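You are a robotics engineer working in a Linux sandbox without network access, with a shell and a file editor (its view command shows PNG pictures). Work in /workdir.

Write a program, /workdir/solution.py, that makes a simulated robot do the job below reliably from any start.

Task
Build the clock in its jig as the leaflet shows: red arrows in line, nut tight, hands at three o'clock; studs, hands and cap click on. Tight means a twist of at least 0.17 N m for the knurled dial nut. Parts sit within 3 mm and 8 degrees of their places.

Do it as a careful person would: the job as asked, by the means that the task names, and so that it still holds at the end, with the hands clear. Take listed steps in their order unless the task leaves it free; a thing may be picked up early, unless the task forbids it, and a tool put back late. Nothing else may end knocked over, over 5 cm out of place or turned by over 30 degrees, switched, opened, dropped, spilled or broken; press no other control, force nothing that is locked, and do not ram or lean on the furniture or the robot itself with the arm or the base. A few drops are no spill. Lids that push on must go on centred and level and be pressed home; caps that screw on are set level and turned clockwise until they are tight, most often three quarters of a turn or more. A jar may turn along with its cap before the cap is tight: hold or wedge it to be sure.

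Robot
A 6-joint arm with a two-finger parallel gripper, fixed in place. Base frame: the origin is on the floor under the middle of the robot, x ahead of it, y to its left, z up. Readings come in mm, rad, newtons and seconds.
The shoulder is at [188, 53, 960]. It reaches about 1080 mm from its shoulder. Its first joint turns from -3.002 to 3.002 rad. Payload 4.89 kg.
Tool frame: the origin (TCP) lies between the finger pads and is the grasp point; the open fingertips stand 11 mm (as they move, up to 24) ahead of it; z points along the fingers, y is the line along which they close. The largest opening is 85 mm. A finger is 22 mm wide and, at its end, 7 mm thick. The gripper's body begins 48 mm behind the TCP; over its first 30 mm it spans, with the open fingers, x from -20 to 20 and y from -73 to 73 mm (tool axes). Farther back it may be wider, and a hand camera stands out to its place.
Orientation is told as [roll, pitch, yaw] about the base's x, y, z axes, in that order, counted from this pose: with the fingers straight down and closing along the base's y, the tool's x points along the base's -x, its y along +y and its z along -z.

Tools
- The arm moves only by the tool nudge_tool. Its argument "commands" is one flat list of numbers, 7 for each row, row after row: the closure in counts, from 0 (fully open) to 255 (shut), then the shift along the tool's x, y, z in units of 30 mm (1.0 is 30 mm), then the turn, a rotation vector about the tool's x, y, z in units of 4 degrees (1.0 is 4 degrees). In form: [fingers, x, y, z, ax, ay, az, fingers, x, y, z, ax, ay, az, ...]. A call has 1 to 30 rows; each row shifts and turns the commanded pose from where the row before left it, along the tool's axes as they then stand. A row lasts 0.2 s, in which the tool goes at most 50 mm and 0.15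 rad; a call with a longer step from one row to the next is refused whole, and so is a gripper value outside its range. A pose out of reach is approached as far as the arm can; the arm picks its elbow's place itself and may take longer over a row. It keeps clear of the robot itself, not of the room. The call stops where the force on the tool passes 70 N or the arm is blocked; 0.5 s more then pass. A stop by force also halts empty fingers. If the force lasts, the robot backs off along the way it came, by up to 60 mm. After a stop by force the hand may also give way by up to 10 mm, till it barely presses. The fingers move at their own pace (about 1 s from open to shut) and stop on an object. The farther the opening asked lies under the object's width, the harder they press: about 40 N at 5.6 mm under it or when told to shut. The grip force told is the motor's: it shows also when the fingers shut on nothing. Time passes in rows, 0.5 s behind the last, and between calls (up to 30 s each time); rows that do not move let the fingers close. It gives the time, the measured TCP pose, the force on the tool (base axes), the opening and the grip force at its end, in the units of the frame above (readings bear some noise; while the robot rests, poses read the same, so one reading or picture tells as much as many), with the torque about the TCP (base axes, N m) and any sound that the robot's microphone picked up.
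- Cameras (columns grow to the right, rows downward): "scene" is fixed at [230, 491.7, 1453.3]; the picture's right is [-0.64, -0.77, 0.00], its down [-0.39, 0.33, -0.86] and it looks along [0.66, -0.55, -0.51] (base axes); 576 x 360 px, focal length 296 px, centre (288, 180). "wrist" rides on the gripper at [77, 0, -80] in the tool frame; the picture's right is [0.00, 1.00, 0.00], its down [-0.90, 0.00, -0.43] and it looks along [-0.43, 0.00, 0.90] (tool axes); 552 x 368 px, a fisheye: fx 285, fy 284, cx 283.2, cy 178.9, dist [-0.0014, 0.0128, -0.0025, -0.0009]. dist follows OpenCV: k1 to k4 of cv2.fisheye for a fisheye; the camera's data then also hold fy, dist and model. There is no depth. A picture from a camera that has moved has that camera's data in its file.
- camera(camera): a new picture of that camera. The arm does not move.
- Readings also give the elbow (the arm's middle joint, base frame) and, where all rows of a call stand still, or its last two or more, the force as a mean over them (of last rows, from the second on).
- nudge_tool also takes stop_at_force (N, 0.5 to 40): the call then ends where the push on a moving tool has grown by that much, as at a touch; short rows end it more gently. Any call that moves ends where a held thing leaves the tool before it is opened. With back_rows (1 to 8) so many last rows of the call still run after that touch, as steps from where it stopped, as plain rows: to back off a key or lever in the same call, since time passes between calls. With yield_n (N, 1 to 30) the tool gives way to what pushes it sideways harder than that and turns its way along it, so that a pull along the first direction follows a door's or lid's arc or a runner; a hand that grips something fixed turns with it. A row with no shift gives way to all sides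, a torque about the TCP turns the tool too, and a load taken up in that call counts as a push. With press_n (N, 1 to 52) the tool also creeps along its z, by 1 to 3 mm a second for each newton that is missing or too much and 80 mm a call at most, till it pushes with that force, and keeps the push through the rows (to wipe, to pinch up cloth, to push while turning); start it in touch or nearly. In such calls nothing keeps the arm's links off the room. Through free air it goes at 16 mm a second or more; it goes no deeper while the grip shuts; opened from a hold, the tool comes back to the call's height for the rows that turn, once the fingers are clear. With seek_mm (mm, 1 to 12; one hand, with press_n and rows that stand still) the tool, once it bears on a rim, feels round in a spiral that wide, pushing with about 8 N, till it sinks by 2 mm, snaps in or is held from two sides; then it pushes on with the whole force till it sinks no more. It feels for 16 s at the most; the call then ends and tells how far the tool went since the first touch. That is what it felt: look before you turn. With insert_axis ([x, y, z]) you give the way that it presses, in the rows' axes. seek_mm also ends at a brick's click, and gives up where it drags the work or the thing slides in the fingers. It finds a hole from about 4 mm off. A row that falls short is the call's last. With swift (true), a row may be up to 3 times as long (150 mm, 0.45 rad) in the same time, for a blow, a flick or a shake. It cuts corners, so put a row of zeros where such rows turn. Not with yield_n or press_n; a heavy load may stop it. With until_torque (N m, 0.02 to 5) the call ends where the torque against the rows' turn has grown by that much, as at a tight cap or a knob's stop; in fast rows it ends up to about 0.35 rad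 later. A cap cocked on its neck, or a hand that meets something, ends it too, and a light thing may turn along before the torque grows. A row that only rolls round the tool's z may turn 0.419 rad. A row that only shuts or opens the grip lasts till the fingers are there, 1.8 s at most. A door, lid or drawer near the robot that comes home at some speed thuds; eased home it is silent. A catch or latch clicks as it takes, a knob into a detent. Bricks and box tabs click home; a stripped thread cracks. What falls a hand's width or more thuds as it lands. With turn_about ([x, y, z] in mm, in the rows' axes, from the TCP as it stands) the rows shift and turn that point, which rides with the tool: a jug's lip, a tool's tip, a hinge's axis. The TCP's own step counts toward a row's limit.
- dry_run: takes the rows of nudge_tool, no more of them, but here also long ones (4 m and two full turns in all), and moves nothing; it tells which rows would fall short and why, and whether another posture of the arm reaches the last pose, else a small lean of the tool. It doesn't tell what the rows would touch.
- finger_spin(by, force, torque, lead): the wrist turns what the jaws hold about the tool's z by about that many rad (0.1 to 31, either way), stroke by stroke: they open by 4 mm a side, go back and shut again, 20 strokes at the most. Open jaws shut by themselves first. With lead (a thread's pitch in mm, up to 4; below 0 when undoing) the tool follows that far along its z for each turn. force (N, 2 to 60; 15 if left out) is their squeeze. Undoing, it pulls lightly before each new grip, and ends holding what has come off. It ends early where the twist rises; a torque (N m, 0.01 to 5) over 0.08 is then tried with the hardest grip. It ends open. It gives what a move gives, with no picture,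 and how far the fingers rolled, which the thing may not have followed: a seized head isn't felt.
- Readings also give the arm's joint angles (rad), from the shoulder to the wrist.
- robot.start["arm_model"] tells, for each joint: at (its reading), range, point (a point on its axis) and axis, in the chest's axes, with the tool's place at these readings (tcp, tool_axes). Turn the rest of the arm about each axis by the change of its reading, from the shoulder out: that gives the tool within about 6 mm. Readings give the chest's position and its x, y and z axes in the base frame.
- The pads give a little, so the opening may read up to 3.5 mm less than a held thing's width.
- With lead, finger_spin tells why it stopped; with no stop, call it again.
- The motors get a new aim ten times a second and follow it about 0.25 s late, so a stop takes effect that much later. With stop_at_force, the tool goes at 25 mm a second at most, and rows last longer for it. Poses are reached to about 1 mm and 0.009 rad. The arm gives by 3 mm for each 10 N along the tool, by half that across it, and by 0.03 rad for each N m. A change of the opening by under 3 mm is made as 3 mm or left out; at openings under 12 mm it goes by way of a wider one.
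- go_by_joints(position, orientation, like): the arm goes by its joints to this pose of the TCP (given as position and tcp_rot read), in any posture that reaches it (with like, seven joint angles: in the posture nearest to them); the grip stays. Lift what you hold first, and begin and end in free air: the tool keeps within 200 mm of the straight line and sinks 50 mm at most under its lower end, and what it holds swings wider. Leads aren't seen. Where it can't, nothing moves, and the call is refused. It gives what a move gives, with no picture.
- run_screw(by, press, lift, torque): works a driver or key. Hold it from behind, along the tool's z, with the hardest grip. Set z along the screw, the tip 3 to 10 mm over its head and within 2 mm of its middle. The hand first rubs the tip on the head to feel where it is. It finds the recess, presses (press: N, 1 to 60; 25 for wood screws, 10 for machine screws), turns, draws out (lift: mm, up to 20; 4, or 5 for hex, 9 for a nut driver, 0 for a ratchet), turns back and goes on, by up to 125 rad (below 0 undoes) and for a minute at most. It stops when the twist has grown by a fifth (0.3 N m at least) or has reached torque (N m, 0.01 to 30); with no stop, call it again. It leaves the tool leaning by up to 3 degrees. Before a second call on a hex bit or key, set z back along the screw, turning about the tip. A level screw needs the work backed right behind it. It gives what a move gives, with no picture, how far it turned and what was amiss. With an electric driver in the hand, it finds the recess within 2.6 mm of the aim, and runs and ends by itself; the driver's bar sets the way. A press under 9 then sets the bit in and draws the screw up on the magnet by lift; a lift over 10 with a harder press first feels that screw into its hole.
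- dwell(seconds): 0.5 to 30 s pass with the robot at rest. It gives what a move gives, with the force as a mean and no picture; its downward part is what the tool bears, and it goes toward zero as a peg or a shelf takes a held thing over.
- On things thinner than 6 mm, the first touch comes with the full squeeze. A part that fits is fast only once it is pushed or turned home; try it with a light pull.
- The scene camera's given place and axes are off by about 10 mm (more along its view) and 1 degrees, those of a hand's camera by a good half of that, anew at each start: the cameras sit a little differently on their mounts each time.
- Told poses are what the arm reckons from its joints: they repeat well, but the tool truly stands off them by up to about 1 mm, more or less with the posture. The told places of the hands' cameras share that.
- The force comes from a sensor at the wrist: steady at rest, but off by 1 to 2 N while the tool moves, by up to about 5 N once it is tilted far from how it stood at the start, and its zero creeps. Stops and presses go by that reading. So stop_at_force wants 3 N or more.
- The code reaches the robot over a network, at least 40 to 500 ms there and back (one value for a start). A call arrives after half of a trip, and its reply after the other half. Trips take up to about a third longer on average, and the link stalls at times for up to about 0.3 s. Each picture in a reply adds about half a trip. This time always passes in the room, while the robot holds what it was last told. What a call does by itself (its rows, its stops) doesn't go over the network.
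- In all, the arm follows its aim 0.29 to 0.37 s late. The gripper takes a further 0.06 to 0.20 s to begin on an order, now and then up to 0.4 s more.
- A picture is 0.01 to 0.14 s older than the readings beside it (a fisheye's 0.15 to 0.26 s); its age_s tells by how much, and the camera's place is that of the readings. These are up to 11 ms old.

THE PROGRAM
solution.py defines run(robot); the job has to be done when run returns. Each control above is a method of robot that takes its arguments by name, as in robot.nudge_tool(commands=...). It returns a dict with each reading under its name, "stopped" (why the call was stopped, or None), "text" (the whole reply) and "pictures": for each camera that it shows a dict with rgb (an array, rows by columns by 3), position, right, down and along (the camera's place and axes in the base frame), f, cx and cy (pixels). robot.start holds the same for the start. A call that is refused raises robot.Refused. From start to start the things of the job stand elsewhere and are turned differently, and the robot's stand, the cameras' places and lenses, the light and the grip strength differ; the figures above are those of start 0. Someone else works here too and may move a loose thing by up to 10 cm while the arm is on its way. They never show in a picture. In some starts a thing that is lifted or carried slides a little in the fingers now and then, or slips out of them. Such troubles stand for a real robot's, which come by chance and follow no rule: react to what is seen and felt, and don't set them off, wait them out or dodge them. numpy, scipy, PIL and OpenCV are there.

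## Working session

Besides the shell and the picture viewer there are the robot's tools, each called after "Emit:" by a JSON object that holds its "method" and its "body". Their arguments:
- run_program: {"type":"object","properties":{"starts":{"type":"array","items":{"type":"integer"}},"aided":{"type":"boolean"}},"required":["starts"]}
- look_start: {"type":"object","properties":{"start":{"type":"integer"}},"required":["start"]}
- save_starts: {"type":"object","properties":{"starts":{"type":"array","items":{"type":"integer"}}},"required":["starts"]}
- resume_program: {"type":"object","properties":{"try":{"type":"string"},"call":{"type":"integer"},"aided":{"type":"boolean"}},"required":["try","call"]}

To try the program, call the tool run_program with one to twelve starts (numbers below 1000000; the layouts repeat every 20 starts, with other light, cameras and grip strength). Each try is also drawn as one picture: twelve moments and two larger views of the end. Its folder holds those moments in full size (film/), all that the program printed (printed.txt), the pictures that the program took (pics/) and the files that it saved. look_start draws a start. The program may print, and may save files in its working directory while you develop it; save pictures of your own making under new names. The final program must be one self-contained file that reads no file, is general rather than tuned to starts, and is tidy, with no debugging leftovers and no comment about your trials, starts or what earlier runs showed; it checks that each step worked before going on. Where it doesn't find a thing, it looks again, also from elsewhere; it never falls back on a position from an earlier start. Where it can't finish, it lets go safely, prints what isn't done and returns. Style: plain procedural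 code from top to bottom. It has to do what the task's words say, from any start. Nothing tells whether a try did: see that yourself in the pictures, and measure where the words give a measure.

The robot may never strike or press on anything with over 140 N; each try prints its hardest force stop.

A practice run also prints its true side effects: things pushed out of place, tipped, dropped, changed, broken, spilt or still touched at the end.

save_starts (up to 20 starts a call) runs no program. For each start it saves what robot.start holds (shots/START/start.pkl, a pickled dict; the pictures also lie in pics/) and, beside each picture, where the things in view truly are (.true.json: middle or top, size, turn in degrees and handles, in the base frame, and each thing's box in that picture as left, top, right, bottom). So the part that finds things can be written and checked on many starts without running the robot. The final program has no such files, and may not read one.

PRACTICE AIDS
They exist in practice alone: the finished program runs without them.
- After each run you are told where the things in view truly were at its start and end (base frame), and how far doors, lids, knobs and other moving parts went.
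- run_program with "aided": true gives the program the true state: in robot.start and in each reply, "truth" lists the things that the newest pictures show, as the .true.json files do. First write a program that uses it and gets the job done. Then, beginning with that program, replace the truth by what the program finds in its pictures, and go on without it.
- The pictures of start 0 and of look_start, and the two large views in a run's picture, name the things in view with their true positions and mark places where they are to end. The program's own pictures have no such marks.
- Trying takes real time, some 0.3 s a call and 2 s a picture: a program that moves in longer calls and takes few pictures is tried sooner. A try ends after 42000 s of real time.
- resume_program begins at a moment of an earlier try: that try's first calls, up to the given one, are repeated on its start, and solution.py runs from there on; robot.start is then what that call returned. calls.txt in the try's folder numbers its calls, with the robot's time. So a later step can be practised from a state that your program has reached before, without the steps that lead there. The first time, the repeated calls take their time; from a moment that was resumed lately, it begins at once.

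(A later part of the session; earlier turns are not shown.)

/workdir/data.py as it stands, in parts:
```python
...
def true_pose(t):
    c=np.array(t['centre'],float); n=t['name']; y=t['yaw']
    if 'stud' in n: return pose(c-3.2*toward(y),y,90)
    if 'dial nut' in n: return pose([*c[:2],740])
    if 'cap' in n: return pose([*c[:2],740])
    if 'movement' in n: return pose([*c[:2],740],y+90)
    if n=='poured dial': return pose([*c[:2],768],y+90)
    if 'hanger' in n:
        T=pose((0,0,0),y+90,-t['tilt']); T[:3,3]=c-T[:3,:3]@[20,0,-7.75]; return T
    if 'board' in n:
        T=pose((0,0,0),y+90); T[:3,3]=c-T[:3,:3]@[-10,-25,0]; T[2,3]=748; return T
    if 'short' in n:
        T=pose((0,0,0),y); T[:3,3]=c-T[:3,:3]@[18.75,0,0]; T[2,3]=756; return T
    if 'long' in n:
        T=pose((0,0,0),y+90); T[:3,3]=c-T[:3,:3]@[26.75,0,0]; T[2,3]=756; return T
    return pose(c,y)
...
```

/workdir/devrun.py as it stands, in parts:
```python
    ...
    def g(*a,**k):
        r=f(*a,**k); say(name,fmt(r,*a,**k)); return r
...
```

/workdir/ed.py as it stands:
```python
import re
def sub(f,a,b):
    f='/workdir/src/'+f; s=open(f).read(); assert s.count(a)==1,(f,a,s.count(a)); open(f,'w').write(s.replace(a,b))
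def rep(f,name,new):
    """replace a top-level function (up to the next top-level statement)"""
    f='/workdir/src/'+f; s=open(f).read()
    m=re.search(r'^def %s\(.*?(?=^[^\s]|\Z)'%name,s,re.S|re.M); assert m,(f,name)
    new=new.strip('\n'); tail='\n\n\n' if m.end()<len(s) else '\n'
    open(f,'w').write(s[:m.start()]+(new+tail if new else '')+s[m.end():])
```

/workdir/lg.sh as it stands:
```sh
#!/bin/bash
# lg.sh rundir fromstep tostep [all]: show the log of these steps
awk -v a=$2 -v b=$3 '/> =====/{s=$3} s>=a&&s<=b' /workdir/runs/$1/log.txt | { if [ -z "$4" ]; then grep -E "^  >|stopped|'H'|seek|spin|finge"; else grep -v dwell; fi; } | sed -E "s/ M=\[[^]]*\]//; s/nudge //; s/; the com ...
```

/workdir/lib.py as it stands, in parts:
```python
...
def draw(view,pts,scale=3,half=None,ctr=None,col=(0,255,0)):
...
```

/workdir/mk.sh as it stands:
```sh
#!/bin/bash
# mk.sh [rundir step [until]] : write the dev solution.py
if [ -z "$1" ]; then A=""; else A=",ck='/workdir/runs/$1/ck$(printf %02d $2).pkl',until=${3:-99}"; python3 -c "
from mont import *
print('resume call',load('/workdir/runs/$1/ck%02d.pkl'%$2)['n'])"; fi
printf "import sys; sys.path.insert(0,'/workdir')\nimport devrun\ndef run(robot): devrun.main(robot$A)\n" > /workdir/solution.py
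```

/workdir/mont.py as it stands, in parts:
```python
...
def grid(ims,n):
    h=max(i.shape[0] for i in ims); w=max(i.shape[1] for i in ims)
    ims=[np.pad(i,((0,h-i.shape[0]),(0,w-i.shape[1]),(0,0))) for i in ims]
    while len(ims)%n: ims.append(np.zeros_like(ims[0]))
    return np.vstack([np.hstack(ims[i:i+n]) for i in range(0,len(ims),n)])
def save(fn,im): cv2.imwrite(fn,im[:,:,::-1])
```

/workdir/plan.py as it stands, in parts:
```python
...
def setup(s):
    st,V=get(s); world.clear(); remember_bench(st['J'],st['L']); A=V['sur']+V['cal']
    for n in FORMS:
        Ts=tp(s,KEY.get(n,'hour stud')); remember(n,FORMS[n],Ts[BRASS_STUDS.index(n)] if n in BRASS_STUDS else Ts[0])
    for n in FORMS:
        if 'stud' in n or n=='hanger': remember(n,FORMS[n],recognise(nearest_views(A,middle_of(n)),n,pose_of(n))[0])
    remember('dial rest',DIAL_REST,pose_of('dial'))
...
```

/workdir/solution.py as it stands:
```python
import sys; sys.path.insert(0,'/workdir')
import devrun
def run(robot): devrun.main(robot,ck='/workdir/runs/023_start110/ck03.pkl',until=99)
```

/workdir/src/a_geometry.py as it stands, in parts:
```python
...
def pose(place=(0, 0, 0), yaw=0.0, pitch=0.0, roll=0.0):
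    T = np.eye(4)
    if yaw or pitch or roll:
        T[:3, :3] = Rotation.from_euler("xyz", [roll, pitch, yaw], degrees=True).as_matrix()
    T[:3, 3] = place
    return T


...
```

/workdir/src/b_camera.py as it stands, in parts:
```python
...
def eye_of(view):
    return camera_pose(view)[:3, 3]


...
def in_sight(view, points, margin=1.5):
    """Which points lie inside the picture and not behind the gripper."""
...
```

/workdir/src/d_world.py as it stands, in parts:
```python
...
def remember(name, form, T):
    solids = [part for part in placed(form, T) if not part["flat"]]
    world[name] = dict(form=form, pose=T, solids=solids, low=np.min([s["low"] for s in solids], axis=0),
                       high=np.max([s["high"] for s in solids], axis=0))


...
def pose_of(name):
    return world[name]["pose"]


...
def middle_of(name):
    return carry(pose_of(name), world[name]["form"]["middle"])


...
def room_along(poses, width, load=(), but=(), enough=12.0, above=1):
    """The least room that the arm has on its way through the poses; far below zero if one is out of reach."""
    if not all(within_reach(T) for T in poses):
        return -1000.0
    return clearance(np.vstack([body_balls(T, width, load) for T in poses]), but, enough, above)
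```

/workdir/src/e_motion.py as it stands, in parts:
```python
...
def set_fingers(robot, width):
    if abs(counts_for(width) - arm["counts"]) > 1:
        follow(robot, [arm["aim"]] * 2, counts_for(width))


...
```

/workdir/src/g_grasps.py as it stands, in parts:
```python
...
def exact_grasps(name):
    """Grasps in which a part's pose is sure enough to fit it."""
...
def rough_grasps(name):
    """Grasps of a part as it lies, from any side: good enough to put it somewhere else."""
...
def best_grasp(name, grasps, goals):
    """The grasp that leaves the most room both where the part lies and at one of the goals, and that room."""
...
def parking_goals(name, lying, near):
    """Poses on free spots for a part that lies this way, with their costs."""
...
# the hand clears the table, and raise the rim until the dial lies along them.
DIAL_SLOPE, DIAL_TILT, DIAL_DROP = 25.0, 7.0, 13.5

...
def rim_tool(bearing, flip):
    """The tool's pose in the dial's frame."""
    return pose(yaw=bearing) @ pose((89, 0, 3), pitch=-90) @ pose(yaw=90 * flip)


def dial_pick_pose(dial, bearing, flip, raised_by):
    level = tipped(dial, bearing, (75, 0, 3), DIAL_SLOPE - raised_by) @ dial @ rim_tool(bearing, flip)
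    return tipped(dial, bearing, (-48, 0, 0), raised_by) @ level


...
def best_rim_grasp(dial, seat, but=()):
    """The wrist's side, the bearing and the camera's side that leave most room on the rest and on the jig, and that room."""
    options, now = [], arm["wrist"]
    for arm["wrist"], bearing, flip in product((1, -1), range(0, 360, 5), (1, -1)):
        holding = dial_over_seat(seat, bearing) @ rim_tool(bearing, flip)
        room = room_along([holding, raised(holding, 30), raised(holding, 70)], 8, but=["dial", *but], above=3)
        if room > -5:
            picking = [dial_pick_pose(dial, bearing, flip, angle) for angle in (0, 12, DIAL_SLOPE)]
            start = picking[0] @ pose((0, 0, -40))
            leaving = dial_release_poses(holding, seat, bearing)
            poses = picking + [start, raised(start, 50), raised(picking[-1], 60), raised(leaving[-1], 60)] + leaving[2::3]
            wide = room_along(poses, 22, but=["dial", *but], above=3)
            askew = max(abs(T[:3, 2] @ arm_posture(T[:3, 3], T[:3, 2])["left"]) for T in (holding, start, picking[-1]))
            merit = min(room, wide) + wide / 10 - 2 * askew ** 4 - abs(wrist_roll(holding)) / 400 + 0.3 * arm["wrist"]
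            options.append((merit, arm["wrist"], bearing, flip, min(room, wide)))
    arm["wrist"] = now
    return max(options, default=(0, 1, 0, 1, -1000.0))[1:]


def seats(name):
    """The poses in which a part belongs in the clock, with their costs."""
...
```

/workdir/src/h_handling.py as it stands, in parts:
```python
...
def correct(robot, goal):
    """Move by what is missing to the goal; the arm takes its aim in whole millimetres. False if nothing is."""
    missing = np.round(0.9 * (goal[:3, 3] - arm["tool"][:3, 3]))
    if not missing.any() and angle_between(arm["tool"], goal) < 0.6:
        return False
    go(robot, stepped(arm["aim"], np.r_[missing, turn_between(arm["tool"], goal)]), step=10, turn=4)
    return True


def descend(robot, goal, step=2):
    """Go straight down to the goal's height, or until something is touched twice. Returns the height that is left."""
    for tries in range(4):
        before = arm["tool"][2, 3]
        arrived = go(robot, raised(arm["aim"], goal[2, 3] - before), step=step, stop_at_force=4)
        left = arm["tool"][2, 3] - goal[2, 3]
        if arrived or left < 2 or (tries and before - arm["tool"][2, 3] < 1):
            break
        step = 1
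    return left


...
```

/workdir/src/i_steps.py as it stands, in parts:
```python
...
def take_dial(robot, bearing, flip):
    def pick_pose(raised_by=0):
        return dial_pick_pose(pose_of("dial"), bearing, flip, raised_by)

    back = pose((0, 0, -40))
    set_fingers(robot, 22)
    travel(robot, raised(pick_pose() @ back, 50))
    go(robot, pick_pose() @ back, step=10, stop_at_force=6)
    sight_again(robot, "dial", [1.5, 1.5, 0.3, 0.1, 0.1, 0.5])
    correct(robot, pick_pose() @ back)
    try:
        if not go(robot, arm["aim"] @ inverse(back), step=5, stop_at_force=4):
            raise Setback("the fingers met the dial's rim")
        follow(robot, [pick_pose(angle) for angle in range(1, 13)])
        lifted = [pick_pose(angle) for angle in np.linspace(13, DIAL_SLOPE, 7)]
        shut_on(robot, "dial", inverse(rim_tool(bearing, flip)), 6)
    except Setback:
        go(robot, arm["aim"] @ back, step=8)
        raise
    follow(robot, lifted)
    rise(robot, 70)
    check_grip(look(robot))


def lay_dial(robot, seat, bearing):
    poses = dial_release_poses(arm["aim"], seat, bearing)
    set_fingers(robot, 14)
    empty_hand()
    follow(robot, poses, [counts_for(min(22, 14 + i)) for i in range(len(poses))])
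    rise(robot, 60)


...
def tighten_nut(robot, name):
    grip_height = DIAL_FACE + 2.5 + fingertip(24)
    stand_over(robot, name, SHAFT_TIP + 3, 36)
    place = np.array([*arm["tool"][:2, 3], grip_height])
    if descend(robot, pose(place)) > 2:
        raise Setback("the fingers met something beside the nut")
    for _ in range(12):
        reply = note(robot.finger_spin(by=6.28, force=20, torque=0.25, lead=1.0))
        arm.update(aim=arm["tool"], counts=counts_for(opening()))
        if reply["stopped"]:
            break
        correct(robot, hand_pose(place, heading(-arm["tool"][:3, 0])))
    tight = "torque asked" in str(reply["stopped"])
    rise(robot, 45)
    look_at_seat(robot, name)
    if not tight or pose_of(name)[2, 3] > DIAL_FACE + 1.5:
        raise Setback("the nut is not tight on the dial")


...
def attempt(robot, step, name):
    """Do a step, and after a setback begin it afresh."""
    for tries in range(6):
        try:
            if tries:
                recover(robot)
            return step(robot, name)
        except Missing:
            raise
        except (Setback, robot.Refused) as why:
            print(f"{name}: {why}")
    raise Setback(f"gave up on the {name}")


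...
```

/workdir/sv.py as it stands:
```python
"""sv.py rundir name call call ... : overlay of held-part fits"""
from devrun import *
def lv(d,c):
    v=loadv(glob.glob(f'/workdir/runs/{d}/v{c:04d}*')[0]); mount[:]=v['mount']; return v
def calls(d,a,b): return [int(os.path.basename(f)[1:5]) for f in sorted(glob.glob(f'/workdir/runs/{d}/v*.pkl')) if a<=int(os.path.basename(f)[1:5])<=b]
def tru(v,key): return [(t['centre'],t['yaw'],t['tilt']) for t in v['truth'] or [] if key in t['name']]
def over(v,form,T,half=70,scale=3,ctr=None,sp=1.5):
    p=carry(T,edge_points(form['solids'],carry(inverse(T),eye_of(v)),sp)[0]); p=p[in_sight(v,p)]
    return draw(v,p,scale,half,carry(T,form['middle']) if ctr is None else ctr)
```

```bash
cd /workdir && ./lg.sh 024_start110 3 5 | grep -v "look_at_seat nut.*moved" | cut -c1-200 | head -75
```

```text
 > ===== 3 seat_part dial 0
 > sits_right dial False [481.14 37.24 768.08] [0.1 0.1 55.5]
 > best_rim_grasp (1, 60, 1, np.float64(2.5709614638044513))
 > sight_again dial q=0.84 moved [1.05 -1.14 0.45] 0.1 -> [482.19 36.09 768.53] [0. 0.2 55.5]
 > check_grip dial q=0.88 [0.8 3.31 96.12] [-89.6 30. -179.8]
 > check_grip dial q=0.87 [0.99 2.82 101.4] [-89.9 30. -179.8]
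 > track_clock q=0.64 [559.56 -150.46 748.] [0. 0.4 -0.2]
 > check_grip dial q=0.86 [0.99 2.82 101.4] [-89.9 30. -179.8]
 > track_clock q=0.62 [559.75 -150.88 748.] [0. 0.4 -0.5]
 > check_grip dial q=0.87 [0.99 2.82 101.4] [-89.9 30. -179.8]
 > track_clock q=0.59 [559.47 -151.07 748.06] [0. 0.4 -0.3]
 > check_grip dial q=0.85 [0.99 2.82 101.4] [-89.9 30. -179.8]
 > track_clock q=0.59 [559.5 -151.24 748.17] [0. 0.4 -0.3]
 > hover err [0.12 -0.52 -0.35] 0.2 tool [-83.1 0.2 -30.]
#272 517.3 {saf: 4, 'rows': 29} p=[610.6, -65.0, 812.1] F=[-0.6, -0.4, 0.5] w=6.0/46.3 ["stopped in row 16: FORCE"]
#273 520.2 {saf: 4, 'rows': 16} p=[610.4, -65.0, 804.4] F=[-0.8, -1.0, 1.0] w=6.0/46.4 ["stopped in row 11: FORCE"]
#274 521.8 {saf: 4, 'rows': 8} p=[610.1, -64.9, 803.0] F=[-1.0, -1.2, 1.7] w=6.0/46.3 ["stopped in row 5: FORCE"]
#275 523.7 {saf: 4, 'rows': 7} p=[609.9, -65.2, 801.2] F=[-1.6, -2.4, 1.7] w=6.0/45.7 ["stopped in row 6: FORCE"]
 > descend left 4.2
#276 542.9 {'press_n': 8, 'seek_mm': 2, 'rows': 2} p=[608.2, -66.2, 793.4] F=[-1.98, -2.08, 7.86] w=6.0/46.1 ['the tool went since the first touch: [-1.5, -1.0, -2.1]']
 > track_clock q=0.65 [560.19 -150.68 748.11] [0. 0.4 -0.3]
 > look_at_seat dial q=0.86 moved [0.36 -0.45 -0.82] 1.1 -> [560.69 -151.14 767.65] [-0.1 0.2 1.]
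 > look_at_seat dial q=0.86 moved [0. -0. -0.] 0.0 -> [560.69 -151.14 767.65] [-0.1 0.2 1.]
 > sits_right dial True [560.69 -151.14 767.65] [-0.1 0.2 1.]
 > ===== 4 seat_part nut 104
 > sits_right nut False [428.75 -181.98 740.12] [-0. -0. 0.]
 > best_grasp nut room 4.0 cost 0.0 exact True tool [-0. -0. -40.]
 > sight_again nut q=0.81 moved [0. -0.41 0.05] 0.0 -> [428.75 -182.39 740.17] [-0. -0. 0.]
 > descend left 0.5
 > check_grip nut q=0.72 [-0.32 -0.12 25.98] [179.8 0.3 140.]
#297 584.4 {'rows': 7} p=[560.3, -151.1, 855.0] F=[0.2, 0.6, 0.38] w=0.0/16.1 ['stopped in row 7: the held thing left the tool']
 > track_clock q=0.81 [560.75 -151.26 767.86] [-0.1 0.2 1.1]
 > recognise nut q=0.59 moved [-0.01 0.02 0.08] 0.0 -> [538.57 -156.86 774.5] [-0. 0. -0.]
 > identify nut True [538.57 -156.86 774.5] [-0. 0. -0.]
 > sits_right nut False [538.57 -156.86 774.5] [-0. 0. -0.]
 > best_grasp nut room 4.0 cost 0.0 exact True tool [-0. 0. -0.]
 > sight_again nut q=0.62 moved [-0.25 0.04 0.01] 0.0 -> [538.32 -156.82 774.51] [0. -0. 0.]
 > descend left -0.2
 > check_grip nut q=0.69 [-0.12 -0.11 25.15] [-179.9 -0.9 180.]
 > check_grip nut q=0.72 [-0.12 -0.11 25.15] [-179.9 -0.9 180.]
 > track_clock q=0.85 [560.66 -151.28 767.71] [-0.1 0.2 1.1]
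 > check_grip nut q=0.68 [-0.08 -0.14 25.17] [-179.9 0.7 -180.]
 > track_clock q=0.88 [560.83 -151.13 767.74] [-0.1 0.2 1.1]
 > check_grip nut q=0.66 [-0.08 -0.14 25.17] [-179.9 0.7 -180.]
 > track_clock q=0.88 [560.87 -151.15 767.78] [-0.1 0.2 1.1]
 > check_grip nut q=0.69 [-0.08 -0.14 25.17] [-179.9 0.7 -180.]
 > track_clock q=0.88 [560.73 -151.34 767.68] [-0.1 0.2 1.1]
 > hover err [-0.03 -0.46 -0.4] 0.1 tool [-0.1 0.7 -40.]
 > descend left -0.3
 > track_clock q=0.80 [560.43 -151.27 767.84] [-0.1 0.2 1.1]
 > sits_right nut True [559.98 -151.26 774.82] [-4. -2.2 0.1]
 > ===== 5 tighten_nut nut 181
 > track_clock q=0.82 [560.45 -151.21 767.56] [-0.1 0.2 0.9]
 > descend left 0.1
#360 728.0 finge {'by': 6.28, 'force': 20, 'torque': 0.25, 'lead': 1.0} p=[559.6, -150.8, 801.0] F=[-0.75, 0.56, 0.28] w=37.2/0.0 ['fingers rolled: 6.283', 'strokes: 4']
#362 760.3 finge {'by': 6.28, 'force': 20, 'torque': 0.25, 'lead': 1.0} p=[559.6, -150.6, 801.5] F=[-0.88, 0.42, 0.38] w=37.2/0.1 ['fingers rolled: 6.283', 'strokes: 4']
#364 792.4 finge {'by': 6.28, 'force': 20, 'torque': 0.25, 'lead': 1.0} p=[559.7, -150.3, 801.4] F=[-0.6, 0.49, 0.14] w=37.6/0.0 ['fingers rolled: 6.283', 'strokes: 4']
#366 824.6 finge {'by': 6.28, 'force': 20, 'torque': 0.25, 'lead': 1.0} p=[561.0, -150.6, 800.0] F=[-0.46, 0.56, 0.68] w=37.2/0.0 ['fingers rolled: 6.283', 'strokes: 4']
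#368 856.7 finge {'by': 6.28, 'force': 20, 'torque': 0.25, 'lead': 1.0} p=[560.2, -150.8, 800.5] F=[-0.61, 0.6, 0.18] w=37.2/0.0 ['fingers rolled: 6.283', 'strokes: 4']
#370 888.7 finge {'by': 6.28, 'force': 20, 'torque': 0.25, 'lead': 1.0} p=[560.7, -150.5, 801.4] F=[-1.06, 0.64, 0.31] w=37.2/0.1 ['fingers rolled: 6.283', 'strokes: 4']
#372 921.0 finge {'by': 6.28, 'force': 20, 'torque': 0.25, 'lead': 1.0} p=[560.9, -150.8, 799.9] F=[-0.92, 0.74, 0.57] w=36.4/0.0 ['fingers rolled: 6.283', 'strokes: 4']
#374 953.1 finge {'by': 6.28, 'force': 20, 'torque': 0.25, 'lead': 1.0} p=[558.8, -150.0, 801.8] F=[-0.75, 0.54, 0.81] w=36.0/0.1 ['fingers rolled: 6.283', 'strokes: 4']
#376 985.2 finge {'by': 6.28, 'force': 20, 'torque': 0.25, 'lead': 1.0} p=[559.6, -150.9, 801.8] F=[-0.77, 0.3, 0.12] w=36.0/0.0 ['fingers rolled: 6.283', 'strokes: 4']
#378 1016.9 finge {'by': 6.28, 'force': 20, 'torque': 0.25, 'lead': 1.0} p=[559.0, -150.4, 801.4] F=[-1.07, 1.02, 0.42] w=36.0/0.0 ['fingers rolled: 6.283', 'strokes: 4']
#380 1049.0 finge {'by': 6.28, 'force': 20, 'torque': 0.25, 'lead': 1.0} p=[559.8, -151.2, 800.5] F=[-0.93, 0.69, 0.53] w=36.0/0.1 ['fingers rolled: 6.283', 'strokes: 4']
#382 1081.5 finge {'by': 6.28, 'force': 20, 'torque': 0.25, 'lead': 1.0} p=[560.3, -151.1, 801.1] F=[-0.77, 0.7, 0.63] w=36.0/0.1 ['fingers rolled: 6.283', 'strokes: 4']
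 > track_clock q=0.65 [559.74 -151.01 767.81] [-0.1 0.2 0.9]
 > track_clock q=0.75 [559.81 -151.12 767.51] [-0. 0.2 -1.6]
 > descend left -0.3
#400 1143.3 finge {'by': 6.28, 'force': 20, 'torque': 0.25, 'lead': 1.0} p=[560.5, -150.9, 800.5] F=[-0.91, 0.73, 0.95] w=36.0/0.1 ['fingers rolled: 6.283', 'strokes: 4']
#402 1175.7 finge {'by': 6.28, 'force': 20, 'torque': 0.25, 'lead': 1.0} p=[560.5, -151.1, 800.8] F=[-0.8, 0.74, 1.01] w=37.2/0.0 ['fingers rolled: 6.283', 'strokes: 4']
#404 1207.8 finge {'by': 6.28, 'force': 20, 'torque': 0.25, 'lead': 1.0} p=[560.0, -150.2, 801.2] F=[-0.7, 0.42, 1.13] w=36.0/0.0 ['fingers rolled: 6.283', 'strokes: 4']
#406 1239.5 finge {'by': 6.28, 'force': 20, 'torque': 0.25, 'lead': 1.0} p=[560.7, -151.4, 800.5] F=[-1.06, 0.67, 0.45] w=36.0/0.1 ['fingers rolled: 6.283', 'strokes: 4']
#408 1271.9 finge {'by': 6.28, 'force': 20, 'torque': 0.25, 'lead': 1.0} p=[559.5, -151.1, 801.7] F=[-1.26, 1.0, 0.45] w=36.0/0.1 ['fingers rolled: 6.283', 'strokes: 4']
#410 1304.0 finge {'by': 6.28, 'force': 20, 'torque': 0.25, 'lead': 1.0} p=[560.4, -150.3, 801.5] F=[-0.89, 0.5, 0.96] w=37.2/0.0 ['fingers rolled: 6.283', 'strokes: 4']
```

```bash
cd /workdir && cat > t1.py <<'E'
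from sv import *
d='024_start110'
for c in calls(d,330,400):
    v=lv(d,c); print(c,v['tool'][:3,3],tru(v,'nut'),tru(v,'poured'),tru(v,'movement'),tru(v,'hanger'))
cs=calls(d,345,358)
save('v/a.png',grid([over(lv(d,c),NUT,pose((560.4,-151.2,774)),50,4,sp=30) for c in cs],3))
E
python3 t1.py; sed -n '/#34[0-9] /p' runs/024_start110/log.txt | grep -v dwell | cut -c1-200; echo; cut -c1-250 runs/014_start50/printed.txt; sed -n '/def run/,$p' runs/014_start50/solution.py | cut -c1-250 | tail -12
```

```text
331 [ 539.29 -156.46  843.8 ] [([539.0, -156.0, 823.0], 133.0, 180), ([622.0, -494.0, 759.0], -87.0, 0)] [([560.0, -151.0, 771.0], -89.0, 0)] [([560.0, -150.0, 776.0], -90.0, 0)] []
334 [ 560.97 -150.87  853.97] [([561.0, -151.0, 833.0], 93.0, 179)] [([560.0, -151.0, 771.0], -89.0, 0)] [([560.0, -150.0, 776.0], -90.0, 0)] []
337 [ 559.52 -150.77  835.5 ] [([559.0, -151.0, 814.0], 93.0, 179)] [([560.0, -151.0, 771.0], -89.0, 0)] [([560.0, -150.0, 776.0], -90.0, 0)] []
340 [ 560.67 -151.12  834.92] [([560.0, -151.0, 814.0], 93.0, 179)] [([560.0, -151.0, 771.0], -89.0, 0)] [([560.0, -150.0, 776.0], -90.0, 0)] []
343 [ 560.68 -151.35  833.77] [([560.0, -151.0, 813.0], 93.0, 179)] [([560.0, -151.0, 771.0], -89.0, 0)] [([560.0, -150.0, 776.0], -90.0, 0)] []
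350 [ 565.89 -171.82  841.34] [([560.0, -151.0, 778.0], 92.0, 180), ([622.0, -494.0, 759.0], -87.0, 0)] [([560.0, -151.0, 771.0], -89.0, 0)] [([560.0, -150.0, 776.0], -90.0, 0)] []
353 [ 575.97 -137.31  841.38] [([560.0, -151.0, 778.0], 92.0, 180)] [([560.0, -151.0, 771.0], -89.0, 0)] [([560.0, -150.0, 776.0], -90.0, 0)] []
357 [ 560.83 -151.2   845.49] [([560.0, -151.0, 778.0], 92.0, 180), ([622.0, -494.0, 759.0], -87.0, 0)] [([560.0, -151.0, 771.0], -89.0, 0)] [([560.0, -150.0, 776.0], -90.0, 0)] []
388 [ 575.39 -136.52  841.17] [([560.0, -151.0, 778.0], 106.0, 180)] [([559.0, -151.0, 771.0], -93.0, 0)] [([560.0, -150.0, 776.0], -90.0, 0)] []
391 [ 564.98 -170.5   841.71] [([560.0, -151.0, 778.0], 106.0, 180), ([622.0, -494.0, 759.0], -87.0, 0)] [([559.0, -151.0, 771.0], -93.0, 0)] [([560.0, -150.0, 776.0], -90.0, 0)] []
397 [ 560.05 -152.02  845.83] [([560.0, -151.0, 778.0], 106.0, 180), ([622.0, -494.0, 759.0], -87.0, 0)] [([559.0, -151.0, 771.0], -93.0, 0)] [([560.0, -150.0, 776.0], -90.0, 0)] []
#341 661.2 nudge {'rows': 1} p=[560.5, -151.3, 833.8] F=[-0.6, 0.6, 0.5] M=[-0.08, -0.08, 0.0] w=24.8/46.7 
#344 670.0 nudge {'stop_at_force': 4, 'rows': 30} p=[560.0, -151.0, 803.5] F=[-0.6, 0.5, 0.6] M=[-0.07, -0.08, 0.01] w=24.8/46.3 
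#345 671.4 nudge {'rows': 2} p=[560.0, -151.0, 803.5] F=[-0.57, 0.49, 0.96] M=[-0.06, -0.11, 0.02] w=31.6/0.1 
#346 673.2 nudge {'rows': 5} p=[560.0, -151.0, 848.7] F=[-0.5, 0.4, -0.1] M=[-0.05, -0.07, -0.01] w=31.6/0.1 
#347 675.2 nudge {'rows': 2} p=[560.1, -151.0, 848.7] F=[-0.52, 0.41, 0.15] M=[-0.08, -0.04, -0.01] w=85.2/0.1 
#348 677.6 nudge {'rows': 8} p=[565.5, -171.7, 841.3] F=[-0.5, 0.45, 0.81] M=[-0.08, -0.08, 0.0] w=85.2/0.2 

nut [ 428.51 -181.91  740.13] [-0. -0.  0.] 0.7792920254074585
down p [ 428.49 -181.77  765.31] F [0.62, -0.89, -0.29] M [0.09, 0.11, 0.04] w 36.3 0.0  
grip p [ 428.51 -181.84  765.34] F [0.67, -0.93, -0.29] M [0.1, 0.05, 0.04] w 24.8 37.8  
held [ 0.05 -0.07 25.21] [-180.    -0.1  179.9] [ 0.01 -0.61 25.26] [-179.9   -0.6  179.9] 0.7343033710157999
above [ 0.42 -0.07 34.91] [-0.1 -0.  -0.2]
down p [ 559.6 -149.   804.7] F [0.6, -0.9, 0.7] M [0.15, 0.07, 0.02] w 24.8 37.9 stopped in row 12: the force on the tool changed by as much as was asked; the commanded pose now lies on the row's line, as far along as the tool got ["stopped in row 1
[0.31 0.08 5.66] [ 0.   0.  -0.2] [([560.0, -149.0, 784.0], 77.0, 0), ([622.0, -494.0, 759.0], -87.0, 0)]
seek p [ 558.8 -149.8  805.1] F [0.43, -2.8, 7.77] M [0.23, 0.01, 0.0] w 24.8 37.5 stopped in row 2: it sank and bears again, or is held from two sides; the commanded pose is now the measured one ['the tool went since the first touch: [-0.8, -0.8, 0.
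[-0.02 -0.87  5.73] [-0.2 -0.9 -0.2] [([559.0, -150.0, 784.0], 77.0, 0), ([622.0, -494.0, 759.0], -87.0, 0)]
spin p [ 558.8 -149.2  805.1] F [0.34, -0.59, -0.29] M [0.06, 0.02, 0.02] w 37.5 0.1  ['fingers rolled: 6.283', 'strokes: 3']
[0.05 0.66 6.08] [  0.1   1.9 180. ] [([560.0, -150.0, 783.0], 80.0, 0), ([622.0, -494.0, 759.0], -87.0, 0)] [([559.0, -150.0, 771.0], -87.0, 0)]
spin p [ 558.4 -150.   805.5] F [0.59, -0.27, -0.47] M [0.03, 0.06, 0.02] w 37.5 0.1  ['fingers rolled: 6.283', 'strokes: 3']
[-0.57 -0.32  6.13] [  0.2   1.6 179.9] [([560.0, -150.0, 782.0], 81.0, 0), ([622.0, -494.0, 759.0], -87.0, 0)] [([559.0, -151.0, 771.0], -87.0, 0)]
spin p [ 558.7 -149.6  805.6] F [-0.03, -1.33, 0.35] M [0.17, 0.0, 0.0] w 37.5 0.1  ['fingers rolled: 6.283', 'strokes: 3']
[-0.24  0.13  6.52] [   0.2    1.5 -179.6] [([560.0, -150.0, 781.0], 83.0, 0), ([622.0, -494.0, 759.0], -87.0, 0)] [([560.0, -150.0, 771.0], -87.0, 0)]
    robot=begin(robot); mount[:]=np.load('/workdir/v/mount50.npy')[:6]
    S=pose((559.45,-149.9,774),-0.3); robot.tag='nut'
    N=pose((429,-182,740)); go(robot,hand_pose((450,-180,900)))
    N,q=fit(views(robot,N[:3,3],150,[(0,10),(-70,0)]),NUT,N,[2,2,.2,.1,.1,.1]); print('nut',pp(N),q)
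    G=pose(N[:3,3])@hand_pose((0,0,25.5)); set_fingers(robot,36); go(robot,shifted(G,(0,0,40))); align(robot,shifted(G,(0,0,15))); go(robot,G,step=5,stop_at_force=4); look(robot); rep('down')
    set_fingers(robot,0); v=look(robot); rep('grip'); H=inverse(v['tool'])@N
    go(robot,shifted(G,(0,0,90))); v=look(robot); T,q=fit([v],NUT,v['tool']@H,[1,1,.3,1,1,.1]); H2=inverse(v['tool'])@T; print('held',pp(H),pp(H2),q)
    P=S@inverse(H2); go(robot,shifted(P,(0,0,60))); v=align(robot,shifted(P,(0,0,35))); print('above',pp(inverse(S)@v['tool']@H2))
    go(robot,shifted(P,(0,0,-1)),step=3,stop_at_force=4); rep('down'); v=look(robot); print(pp(inverse(S)@v['tool']@H2),tr(robot,'nut'))
    follow(robot,[arm['aim']]*2,press_n=8,seek_mm=2); rep('seek'); v=look(robot); print(pp(inverse(S)@v['tool']@H2),tr(robot,'nut'))
    for i in range(3):
        note(robot.finger_spin(by=6.28,force=20,torque=.25,lead=1.0)); rep('spin'); v=look(robot); print(pp(inverse(S)@v['tool']@H2),tr(robot,'nut'),tr(robot,'dial'))
```

View /workdir/v/a.png

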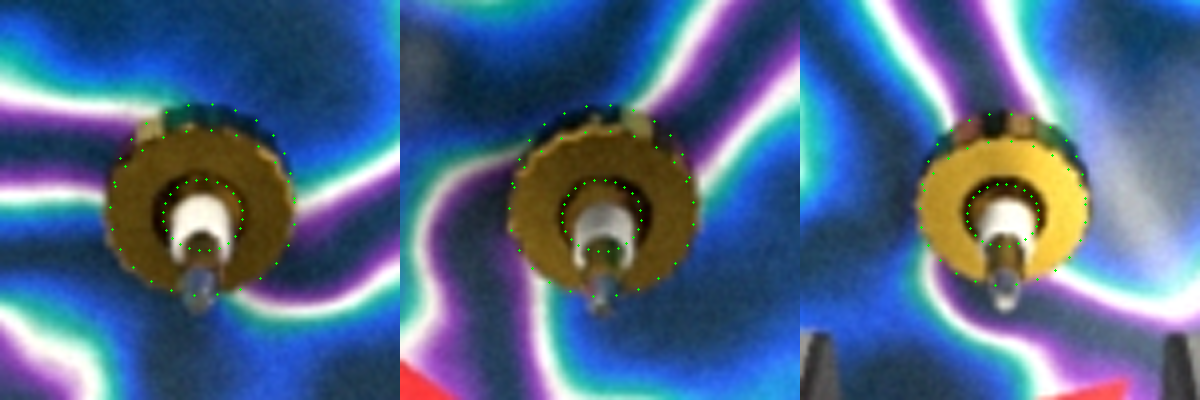

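```bash
cd /workdir && cat > t1.py <<'E'
from sv import *
ims=[]
for d,a,b in (('022_start110',84,140),('024_start110',285,332)):
  for c in calls(d,a,b):
    v=lv(d,c); t=[x for x in v['truth'] or [] if 'dial nut' in x['name']]
    if t and np.linalg.norm(eye_of(v)-t[0]['centre'])<165 and in_sight(v,np.array([t[0]['centre']]))[0]:
        im=draw(v,[],4,40,np.array(t[0]['centre'],float)); cv2.putText(im,f"{c} {t[0]['tilt']}",(5,15),0,.5,(255,255,255)); ims.append(im)
save('v/a.png',grid(ims[:12],4))
E
python3 t1.py
```

```text
(no output)
```

View /workdir/v/a.png

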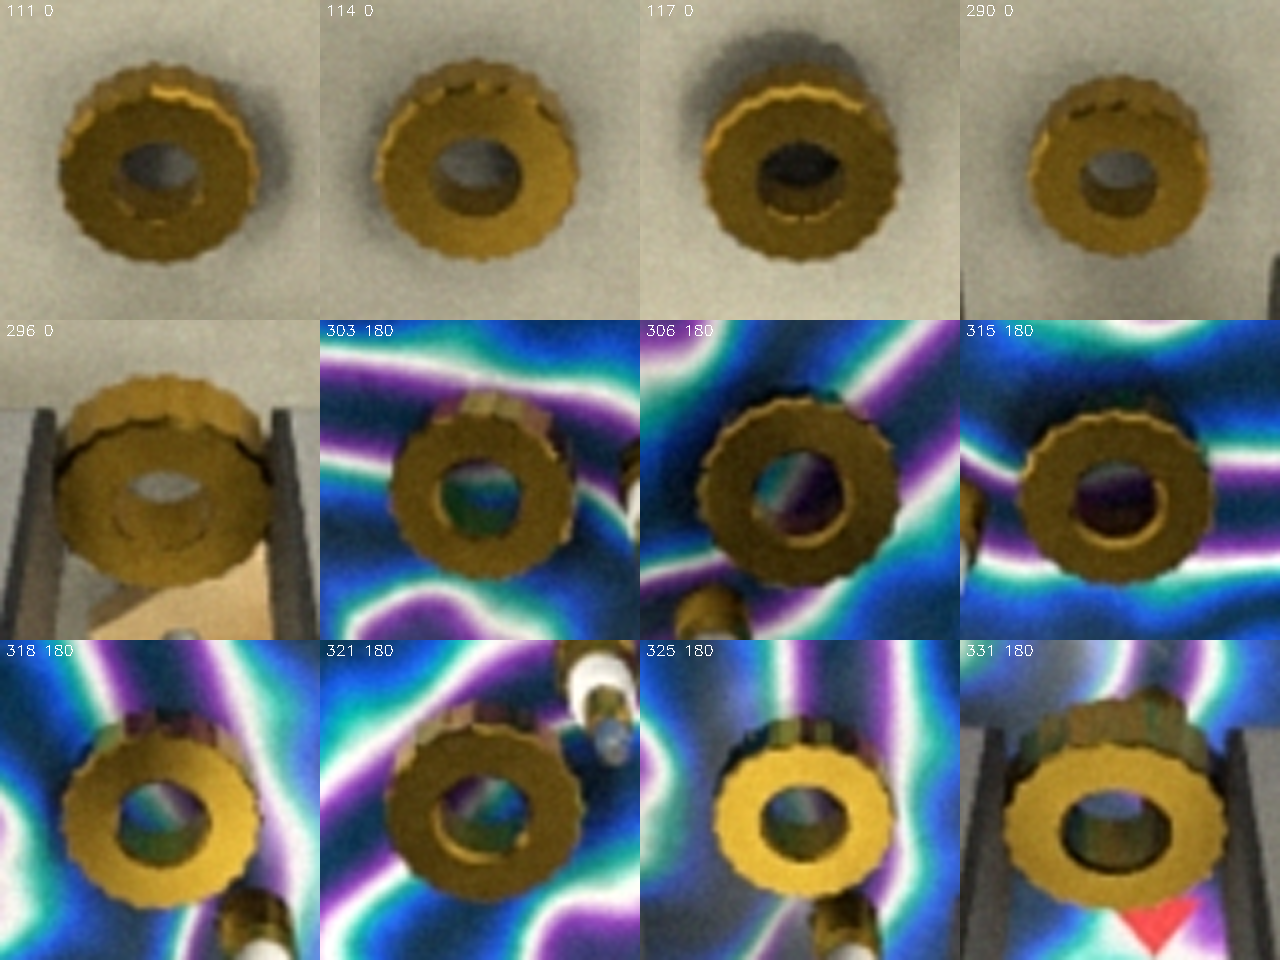

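```bash
cd /workdir
python3 - <<'E'
from ed import *
sub('h_handling.py','np.round(0.9 * (goal','np.round(0.8 * (goal')
sub('h_handling.py','step=step, stop_at_force=4)','step=step, stop_at_force=5)')
sub('h_handling.py','for tries in range(4):\n        before','for tries in range(6):\n        before')
sub('g_grasps.py','pose((89, 0, 3), pitch=-90)','pose((83, 0, 3), pitch=-90)')
sub('g_grasps.py','(75, 0, 3), DIAL_SLOPE - raised_by','(72, 0, 3), DIAL_SLOPE - raised_by')
sub('g_grasps.py','room_along(poses, 22,','room_along(poses, DIAL_GAP,')
sub('g_grasps.py','DIAL_SLOPE, DIAL_TILT, DIAL_DROP = 25.0, 7.0, 13.5','DIAL_SLOPE, DIAL_TILT, DIAL_DROP, DIAL_GAP = 25.0, 7.5, 13.5, 24.0')
sub('i_steps.py','set_fingers(robot, 22)','set_fingers(robot, DIAL_GAP)')
sub('i_steps.py','min(22, 14 + i)','min(DIAL_GAP, 14 + i)')
sub('i_steps.py','for _ in range(12):','for _ in range(9):')
sub('i_steps.py','for tries in range(6):','for tries in range(3):')
E
cat > t1.py <<'E'
from plan import *
for s in range(60,80):
    setup(s); J=pose_of('jig')
    for n in list(FORMS):
        if n not in('board','dial','movement') and np.linalg.norm((middle_of(n)-J[:3,3])[:2])<105+FORMS[n]['size']: del world[n]
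    world.pop('hanger',None); remember('movement',MOVEMENT,seats('movement')[0][0])
    print(s%20,[round(float(x),1) for x in best_rim_grasp(pose_of('dial'),seats('dial')[0][0])],end='; ')
setup(73); g,r=best_grasp('hanger',exact_grasps('hanger')+rough_grasps('hanger'),parking_goals('hanger',HANGER['rests'][0],middle_of('hanger'))); print(r,g and g['cost'])
E
python3 t1.py; ./mk.sh
```

```text
0 [-1.0, 135.0, -1.0, 4.5]; 1 [-1.0, 130.0, -1.0, 4.9]; 2 [1.0, 245.0, -1.0, 5.3]; 3 [-1.0, 135.0, -1.0, 5.5]; 4 [1.0, 50.0, 1.0, 4.8]; 5 [1.0, 305.0, -1.0, 5.0]; 6 [-1.0, 155.0, -1.0, 4.8]; 7 [-1.0, 155.0, 1.0, 6.2]; 8 [1.0, 245.0, -1.0, 6.2]; 9 [-1.0, 145.0, -1.0, 5.0]; 10 [1.0, 60.0, 1.0, 4.8]; 11 [-1.0, 155.0, 1.0, 5.0]; 12 [-1.0, 135.0, -1.0, 5.6]; 13 [-1.0, 155.0, 1.0, 5.4]; 14 [1.0, 50.0, 1.0, 5.1]; 15 [-1.0, 130.0, -1.0, 5.3]; 16 [-1.0, 155.0, -1.0, 5.1]; 17 [1.0, 60.0, 1.0, 4.8]; 18 [-1.0, 135.0, -1.0, 5.1]; 19 [1.0, 50.0, 1.0, 5.1]; 4.0 2.875
```

Emit:
{"method": "run_program", "body": {"starts": [100,102,105,114], "aided": true}}

```text
start 100: the program ran to its end; ended at 1472 s after 727 calls; force stops 0; side effects: none; picture: runs/025_start100/film.png
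truly, at the start (base frame, mm): clock movement middle [561.0, -322.0, 768.0], turned -19.0 degrees; clock hanger middle [564.0, -187.0, 745.0], turned 133.0 degrees; poured dial middle [635.0, 55.0, 771.0], turned -40.0 degrees; knurled dial nut middle [658.0, -465.0, 744.0], turned 8.0 degrees; twelve stud middle [716.0, -192.0, 755.0], turned -138.0 degrees; hour stud middle [838.0, -597.0, 747.0], turned 72.0 degrees; hour stud middle [615.0, -433.0, 747.0], turned 71.0 degrees; hour stud middle [662.0, -592.0, 747.0], turned 128.0 degrees; short hour hand middle [779.0, -451.0, 759.0], turned -95.0 degrees; long minute hand middle [782.0, -528.0, 759.0], turned -95.0 degrees; centre cap middle [697.0, -324.0, 745.0], turned -40.0 degrees
truly, at the end (base frame, mm): poured dial middle [711.0, -200.0, 771.0], turned -95.0 degrees; knurled dial nut middle [711.0, -200.0, 778.0], turned 20.0 degrees; twelve stud middle [781.0, -206.0, 777.0], turned 6.0 degrees; hour stud middle [641.0, -194.0, 777.0], turned -142.0 degrees; hour stud middle [717.0, -131.0, 777.0], turned 50.0 degrees; hour stud middle [705.0, -270.0, 777.0], turned -90.0 degrees; short hour hand middle [709.0, -219.0, 789.0], turned -95.0 degrees; long minute hand middle [737.0, -203.0, 796.0], turned -95.0 degrees; centre cap middle [711.0, -200.0, 805.0], turned 22.0 degrees; clock leaflet middle [956.0, -299.0, 873.0], turned -89.0 degrees; clock parts board middle [770.0, -457.0, 753.0], turned -95.0 degrees; dial rest middle [634.0, 55.0, 754.0], turned -65.0 degrees
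hanger: the arm was stopped as it rose (stopped in row 5: the held thing left the tool; the commanded pose is now the measured one)
hanger: the arm was stopped as it rose (stopped in row 5: the held thing left the tool; the commanded pose is now the measured one)
/workdir/src/i_steps.py:175: UserWarning: Gimbal lock detected. Setting third angle to zero since it is not possible to uniquely determine all angles.
  (transfer_dial if name == "dial" else transfer)(robot, name)
brass stud A: the arm was stopped as it rose (None)
brass stud B: the arm was stopped as it rose (None)
brass stud C: the arm was stopped as it rose (None)
cap: the arm was stopped as it rose (None)
calls 727 wall 1014

start 102: the program ran to its end; ended at 1652 s after 753 calls; force stops 0; side effects: none; picture: runs/025_start102/film.png
truly, at the start (base frame, mm): clock movement middle [415.0, -221.0, 768.0], turned 162.0 degrees; clock hanger middle [454.0, -463.0, 745.0], turned 25.0 degrees; poured dial middle [514.0, 147.0, 771.0], turned -78.0 degrees; knurled dial nut middle [398.0, -431.0, 744.0], turned 0.0 degrees; twelve stud middle [610.0, -237.0, 755.0], turned -26.0 degrees; hour stud middle [546.0, -451.0, 755.0], turned 39.0 degrees; hour stud middle [623.0, -281.0, 747.0], turned 150.0 degrees; hour stud middle [688.0, -450.0, 747.0], turned 38.0 degrees; short hour hand middle [598.0, -447.0, 759.0], turned -90.0 degrees; long minute hand middle [607.0, -523.0, 759.0], turned -90.0 degrees; centre cap middle [455.0, -366.0, 745.0], turned 20.0 degrees; dial rest middle [514.0, 147.0, 754.0], turned -103.0 degrees; clock leaflet middle [814.0, -132.0, 873.0], turned -93.0 degrees
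truly, at the end (base frame, mm): poured dial middle [560.0, -151.0, 771.0], turned -91.0 degrees; knurled dial nut middle [560.0, -150.0, 778.0], turned 5.0 degrees; twelve stud middle [630.0, -151.0, 777.0], turned -67.0 degrees; hour stud middle [560.0, -221.0, 777.0], turned -96.0 degrees; hour stud middle [561.0, -81.0, 777.0], turned 58.0 degrees; hour stud middle [490.0, -150.0, 777.0], turned -91.0 degrees; short hour hand middle [560.0, -169.0, 789.0], turned -91.0 degrees; long minute hand middle [587.0, -151.0, 796.0], turned -91.0 degrees; centre cap middle [560.0, -150.0, 805.0], turned 101.0 degrees; clock leaflet middle [814.0, -132.0, 873.0], turned -93.0 degrees; clock parts board middle [588.0, -452.0, 753.0], turned -90.0 degrees; dial rest middle [514.0, 147.0, 754.0], turned -103.0 degrees
/workdir/devrun.py:27: UserWarning: Gimbal lock detected. Setting third angle to zero since it is not possible to uniquely determine all angles.
  wrapf('identify',lambda r,rb,n,T:f"{n} {r} {pp(pose_of(n) if r else T)}")
/workdir/devrun.py:32: UserWarning: Gimbal lock detected. Setting third angle to zero since it is not possible to uniquely determine all angles.
  if who in('sight_again','look_at_seat','recognise','seen_in_place') and (who!='seen_in_place' or r[1]<.35): say(who,name,f'q={r[1]:.2f} moved {(r[0]-T)[:3,3]} {angle_between(T,r[0]):.1f} -> {pp(r[0])}')
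brass stud A: the arm was stopped as it rose (None)
brass stud B: the arm was stopped as it rose (None)
brass stud C: the arm was stopped as it rose (None)
cap: the arm was stopped as it rose (None)
calls 753 wall 1132

start 105: the program ran to its end; ended at 1267 s after 525 calls; force stops 0; side effects: none; picture: runs/025_start105/film.png
truly, at the start (base frame, mm): clock movement middle [767.0, -68.0, 768.0], turned 96.0 degrees; clock hanger middle [467.0, -304.0, 749.0], turned -166.0 degrees; poured dial middle [483.0, 153.0, 771.0], turned -52.0 degrees; knurled dial nut middle [447.0, -321.0, 744.0], turned 38.0 degrees; twelve stud middle [620.0, -492.0, 747.0], turned 85.0 degrees; hour stud middle [726.0, -468.0, 747.0], turned -159.0 degrees; hour stud middle [471.0, -411.0, 747.0], turned -159.0 degrees; short hour hand middle [626.0, -315.0, 759.0], turned -119.0 degrees; long minute hand middle [596.0, -386.0, 759.0], turned -119.0 degrees; centre cap middle [418.0, -70.0, 745.0], turned -95.0 degrees; clock parts board middle [614.0, -315.0, 753.0], turned -119.0 degrees
truly, at the end (base frame, mm): poured dial middle [611.0, -50.0, 771.0], turned -91.0 degrees; knurled dial nut middle [610.0, -49.0, 778.0], turned 65.0 degrees; twelve stud middle [989.0, 183.0, 747.0], turned -129.0 degrees; hour stud middle [726.0, -468.0, 747.0], turned -159.0 degrees; hour stud middle [471.0, -411.0, 747.0], turned -159.0 degrees; short hour hand middle [626.0, -315.0, 759.0], turned -119.0 degrees; long minute hand middle [596.0, -386.0, 759.0], turned -119.0 degrees; centre cap middle [418.0, -70.0, 745.0], turned -95.0 degrees; clock leaflet middle [912.0, -40.0, 873.0], turned -91.0 degrees; dial rest middle [483.0, 153.0, 754.0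], turned -77.0 degrees
white stud: the white stud has slipped out
/workdir/devrun.py:27: UserWarning: Gimbal lock detected. Setting third angle to zero since it is not possible to uniquely determine all angles.
  wrapf('identify',lambda r,rb,n,T:f"{n} {r} {pp(pose_of(n) if r else T)}")
Traceback (most recent call last):
  File "/workdir/devrun.py", line 43, in main
    dump(robot,i); robot.tag=f'_{i:02d}'; say('=====',i,step.__name__,name,round(time.time()-t0)); lib.attempt(robot,step,name)
                                                                                                   ~~~~~~~~~~~^^^^^^^^^^^^^^^^^
  File "/workdir/src/i_steps.py", line 243, in attempt
    return step(robot, name)
  File "/workdir/src/i_steps.py", line 171, in seat_part
    find(robot, name)
    ~~~~^^^^^^^^^^^^^
  File "/workdir/src/i_steps.py", line 47, in find
    raise Missing(f"the {name} is not to be seen")
lib.Missing: the white stud is not to be seen

calls 525 wall 807

start 114: the program ran to its end; ended at 1478 s after 702 calls; force stops 0; side effects: none; picture: runs/025_start114/film.png
truly, at the start (base frame, mm): clock movement middle [453.0, -355.0, 768.0], turned 49.0 degrees; clock hanger middle [730.0, -90.0, 753.0], turned -20.0 degrees; poured dial middle [499.0, 113.0, 771.0], turned -97.0 degrees; knurled dial nut middle [526.0, -209.0, 744.0], turned 63.0 degrees; twelve stud middle [603.0, -50.0, 755.0], turned 118.0 degrees; hour stud middle [667.0, -152.0, 755.0], turned 172.0 degrees; hour stud middle [658.0, -528.0, 747.0], turned -32.0 degrees; hour stud middle [439.0, -488.0, 747.0], turned -32.0 degrees; short hour hand middle [609.0, -363.0, 759.0], turned -90.0 degrees; long minute hand middle [618.0, -439.0, 759.0], turned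 -90.0 degrees; centre cap middle [716.0, -290.0, 745.0], turned 76.0 degrees; clock parts board middle [599.0, -369.0, 753.0], turned -90.0 degrees
truly, at the end (base frame, mm): poured dial middle [609.0, -100.0, 771.0], turned -92.0 degrees; knurled dial nut middle [610.0, -100.0, 778.0], turned 117.0 degrees; twelve stud middle [679.0, -103.0, 777.0], turned -31.0 degrees; hour stud middle [612.0, -30.0, 777.0], turned 92.0 degrees; hour stud middle [606.0, -170.0, 777.0], turned -59.0 degrees; hour stud middle [539.0, -97.0, 777.0], turned -130.0 degrees; short hour hand middle [609.0, -119.0, 789.0], turned -92.0 degrees; long minute hand middle [636.0, -101.0, 796.0], turned -93.0 degrees; centre cap middle [610.0, -100.0, 805.0], turned 76.0 degrees; clock leaflet middle [896.0, -164.0, 873.0], turned -97.0 degrees; clock parts board middle [599.0, -369.0, 753.0], turned -90.0 degrees; dial rest middle [499.0, 113.0, 754.0], turned -122.0 degrees
/workdir/devrun.py:27: UserWarning: Gimbal lock detected. Setting third angle to zero since it is not possible to uniquely determine all angles.
  wrapf('identify',lambda r,rb,n,T:f"{n} {r} {pp(pose_of(n) if r else T)}")
brass stud A: the arm was stopped as it rose (None)
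brass stud B: the arm was stopped as it rose (None)
minute hand: the arm was stopped as it rose (None)
cap: the arm was stopped as it rose (None)
calls 702 wall 1051
```

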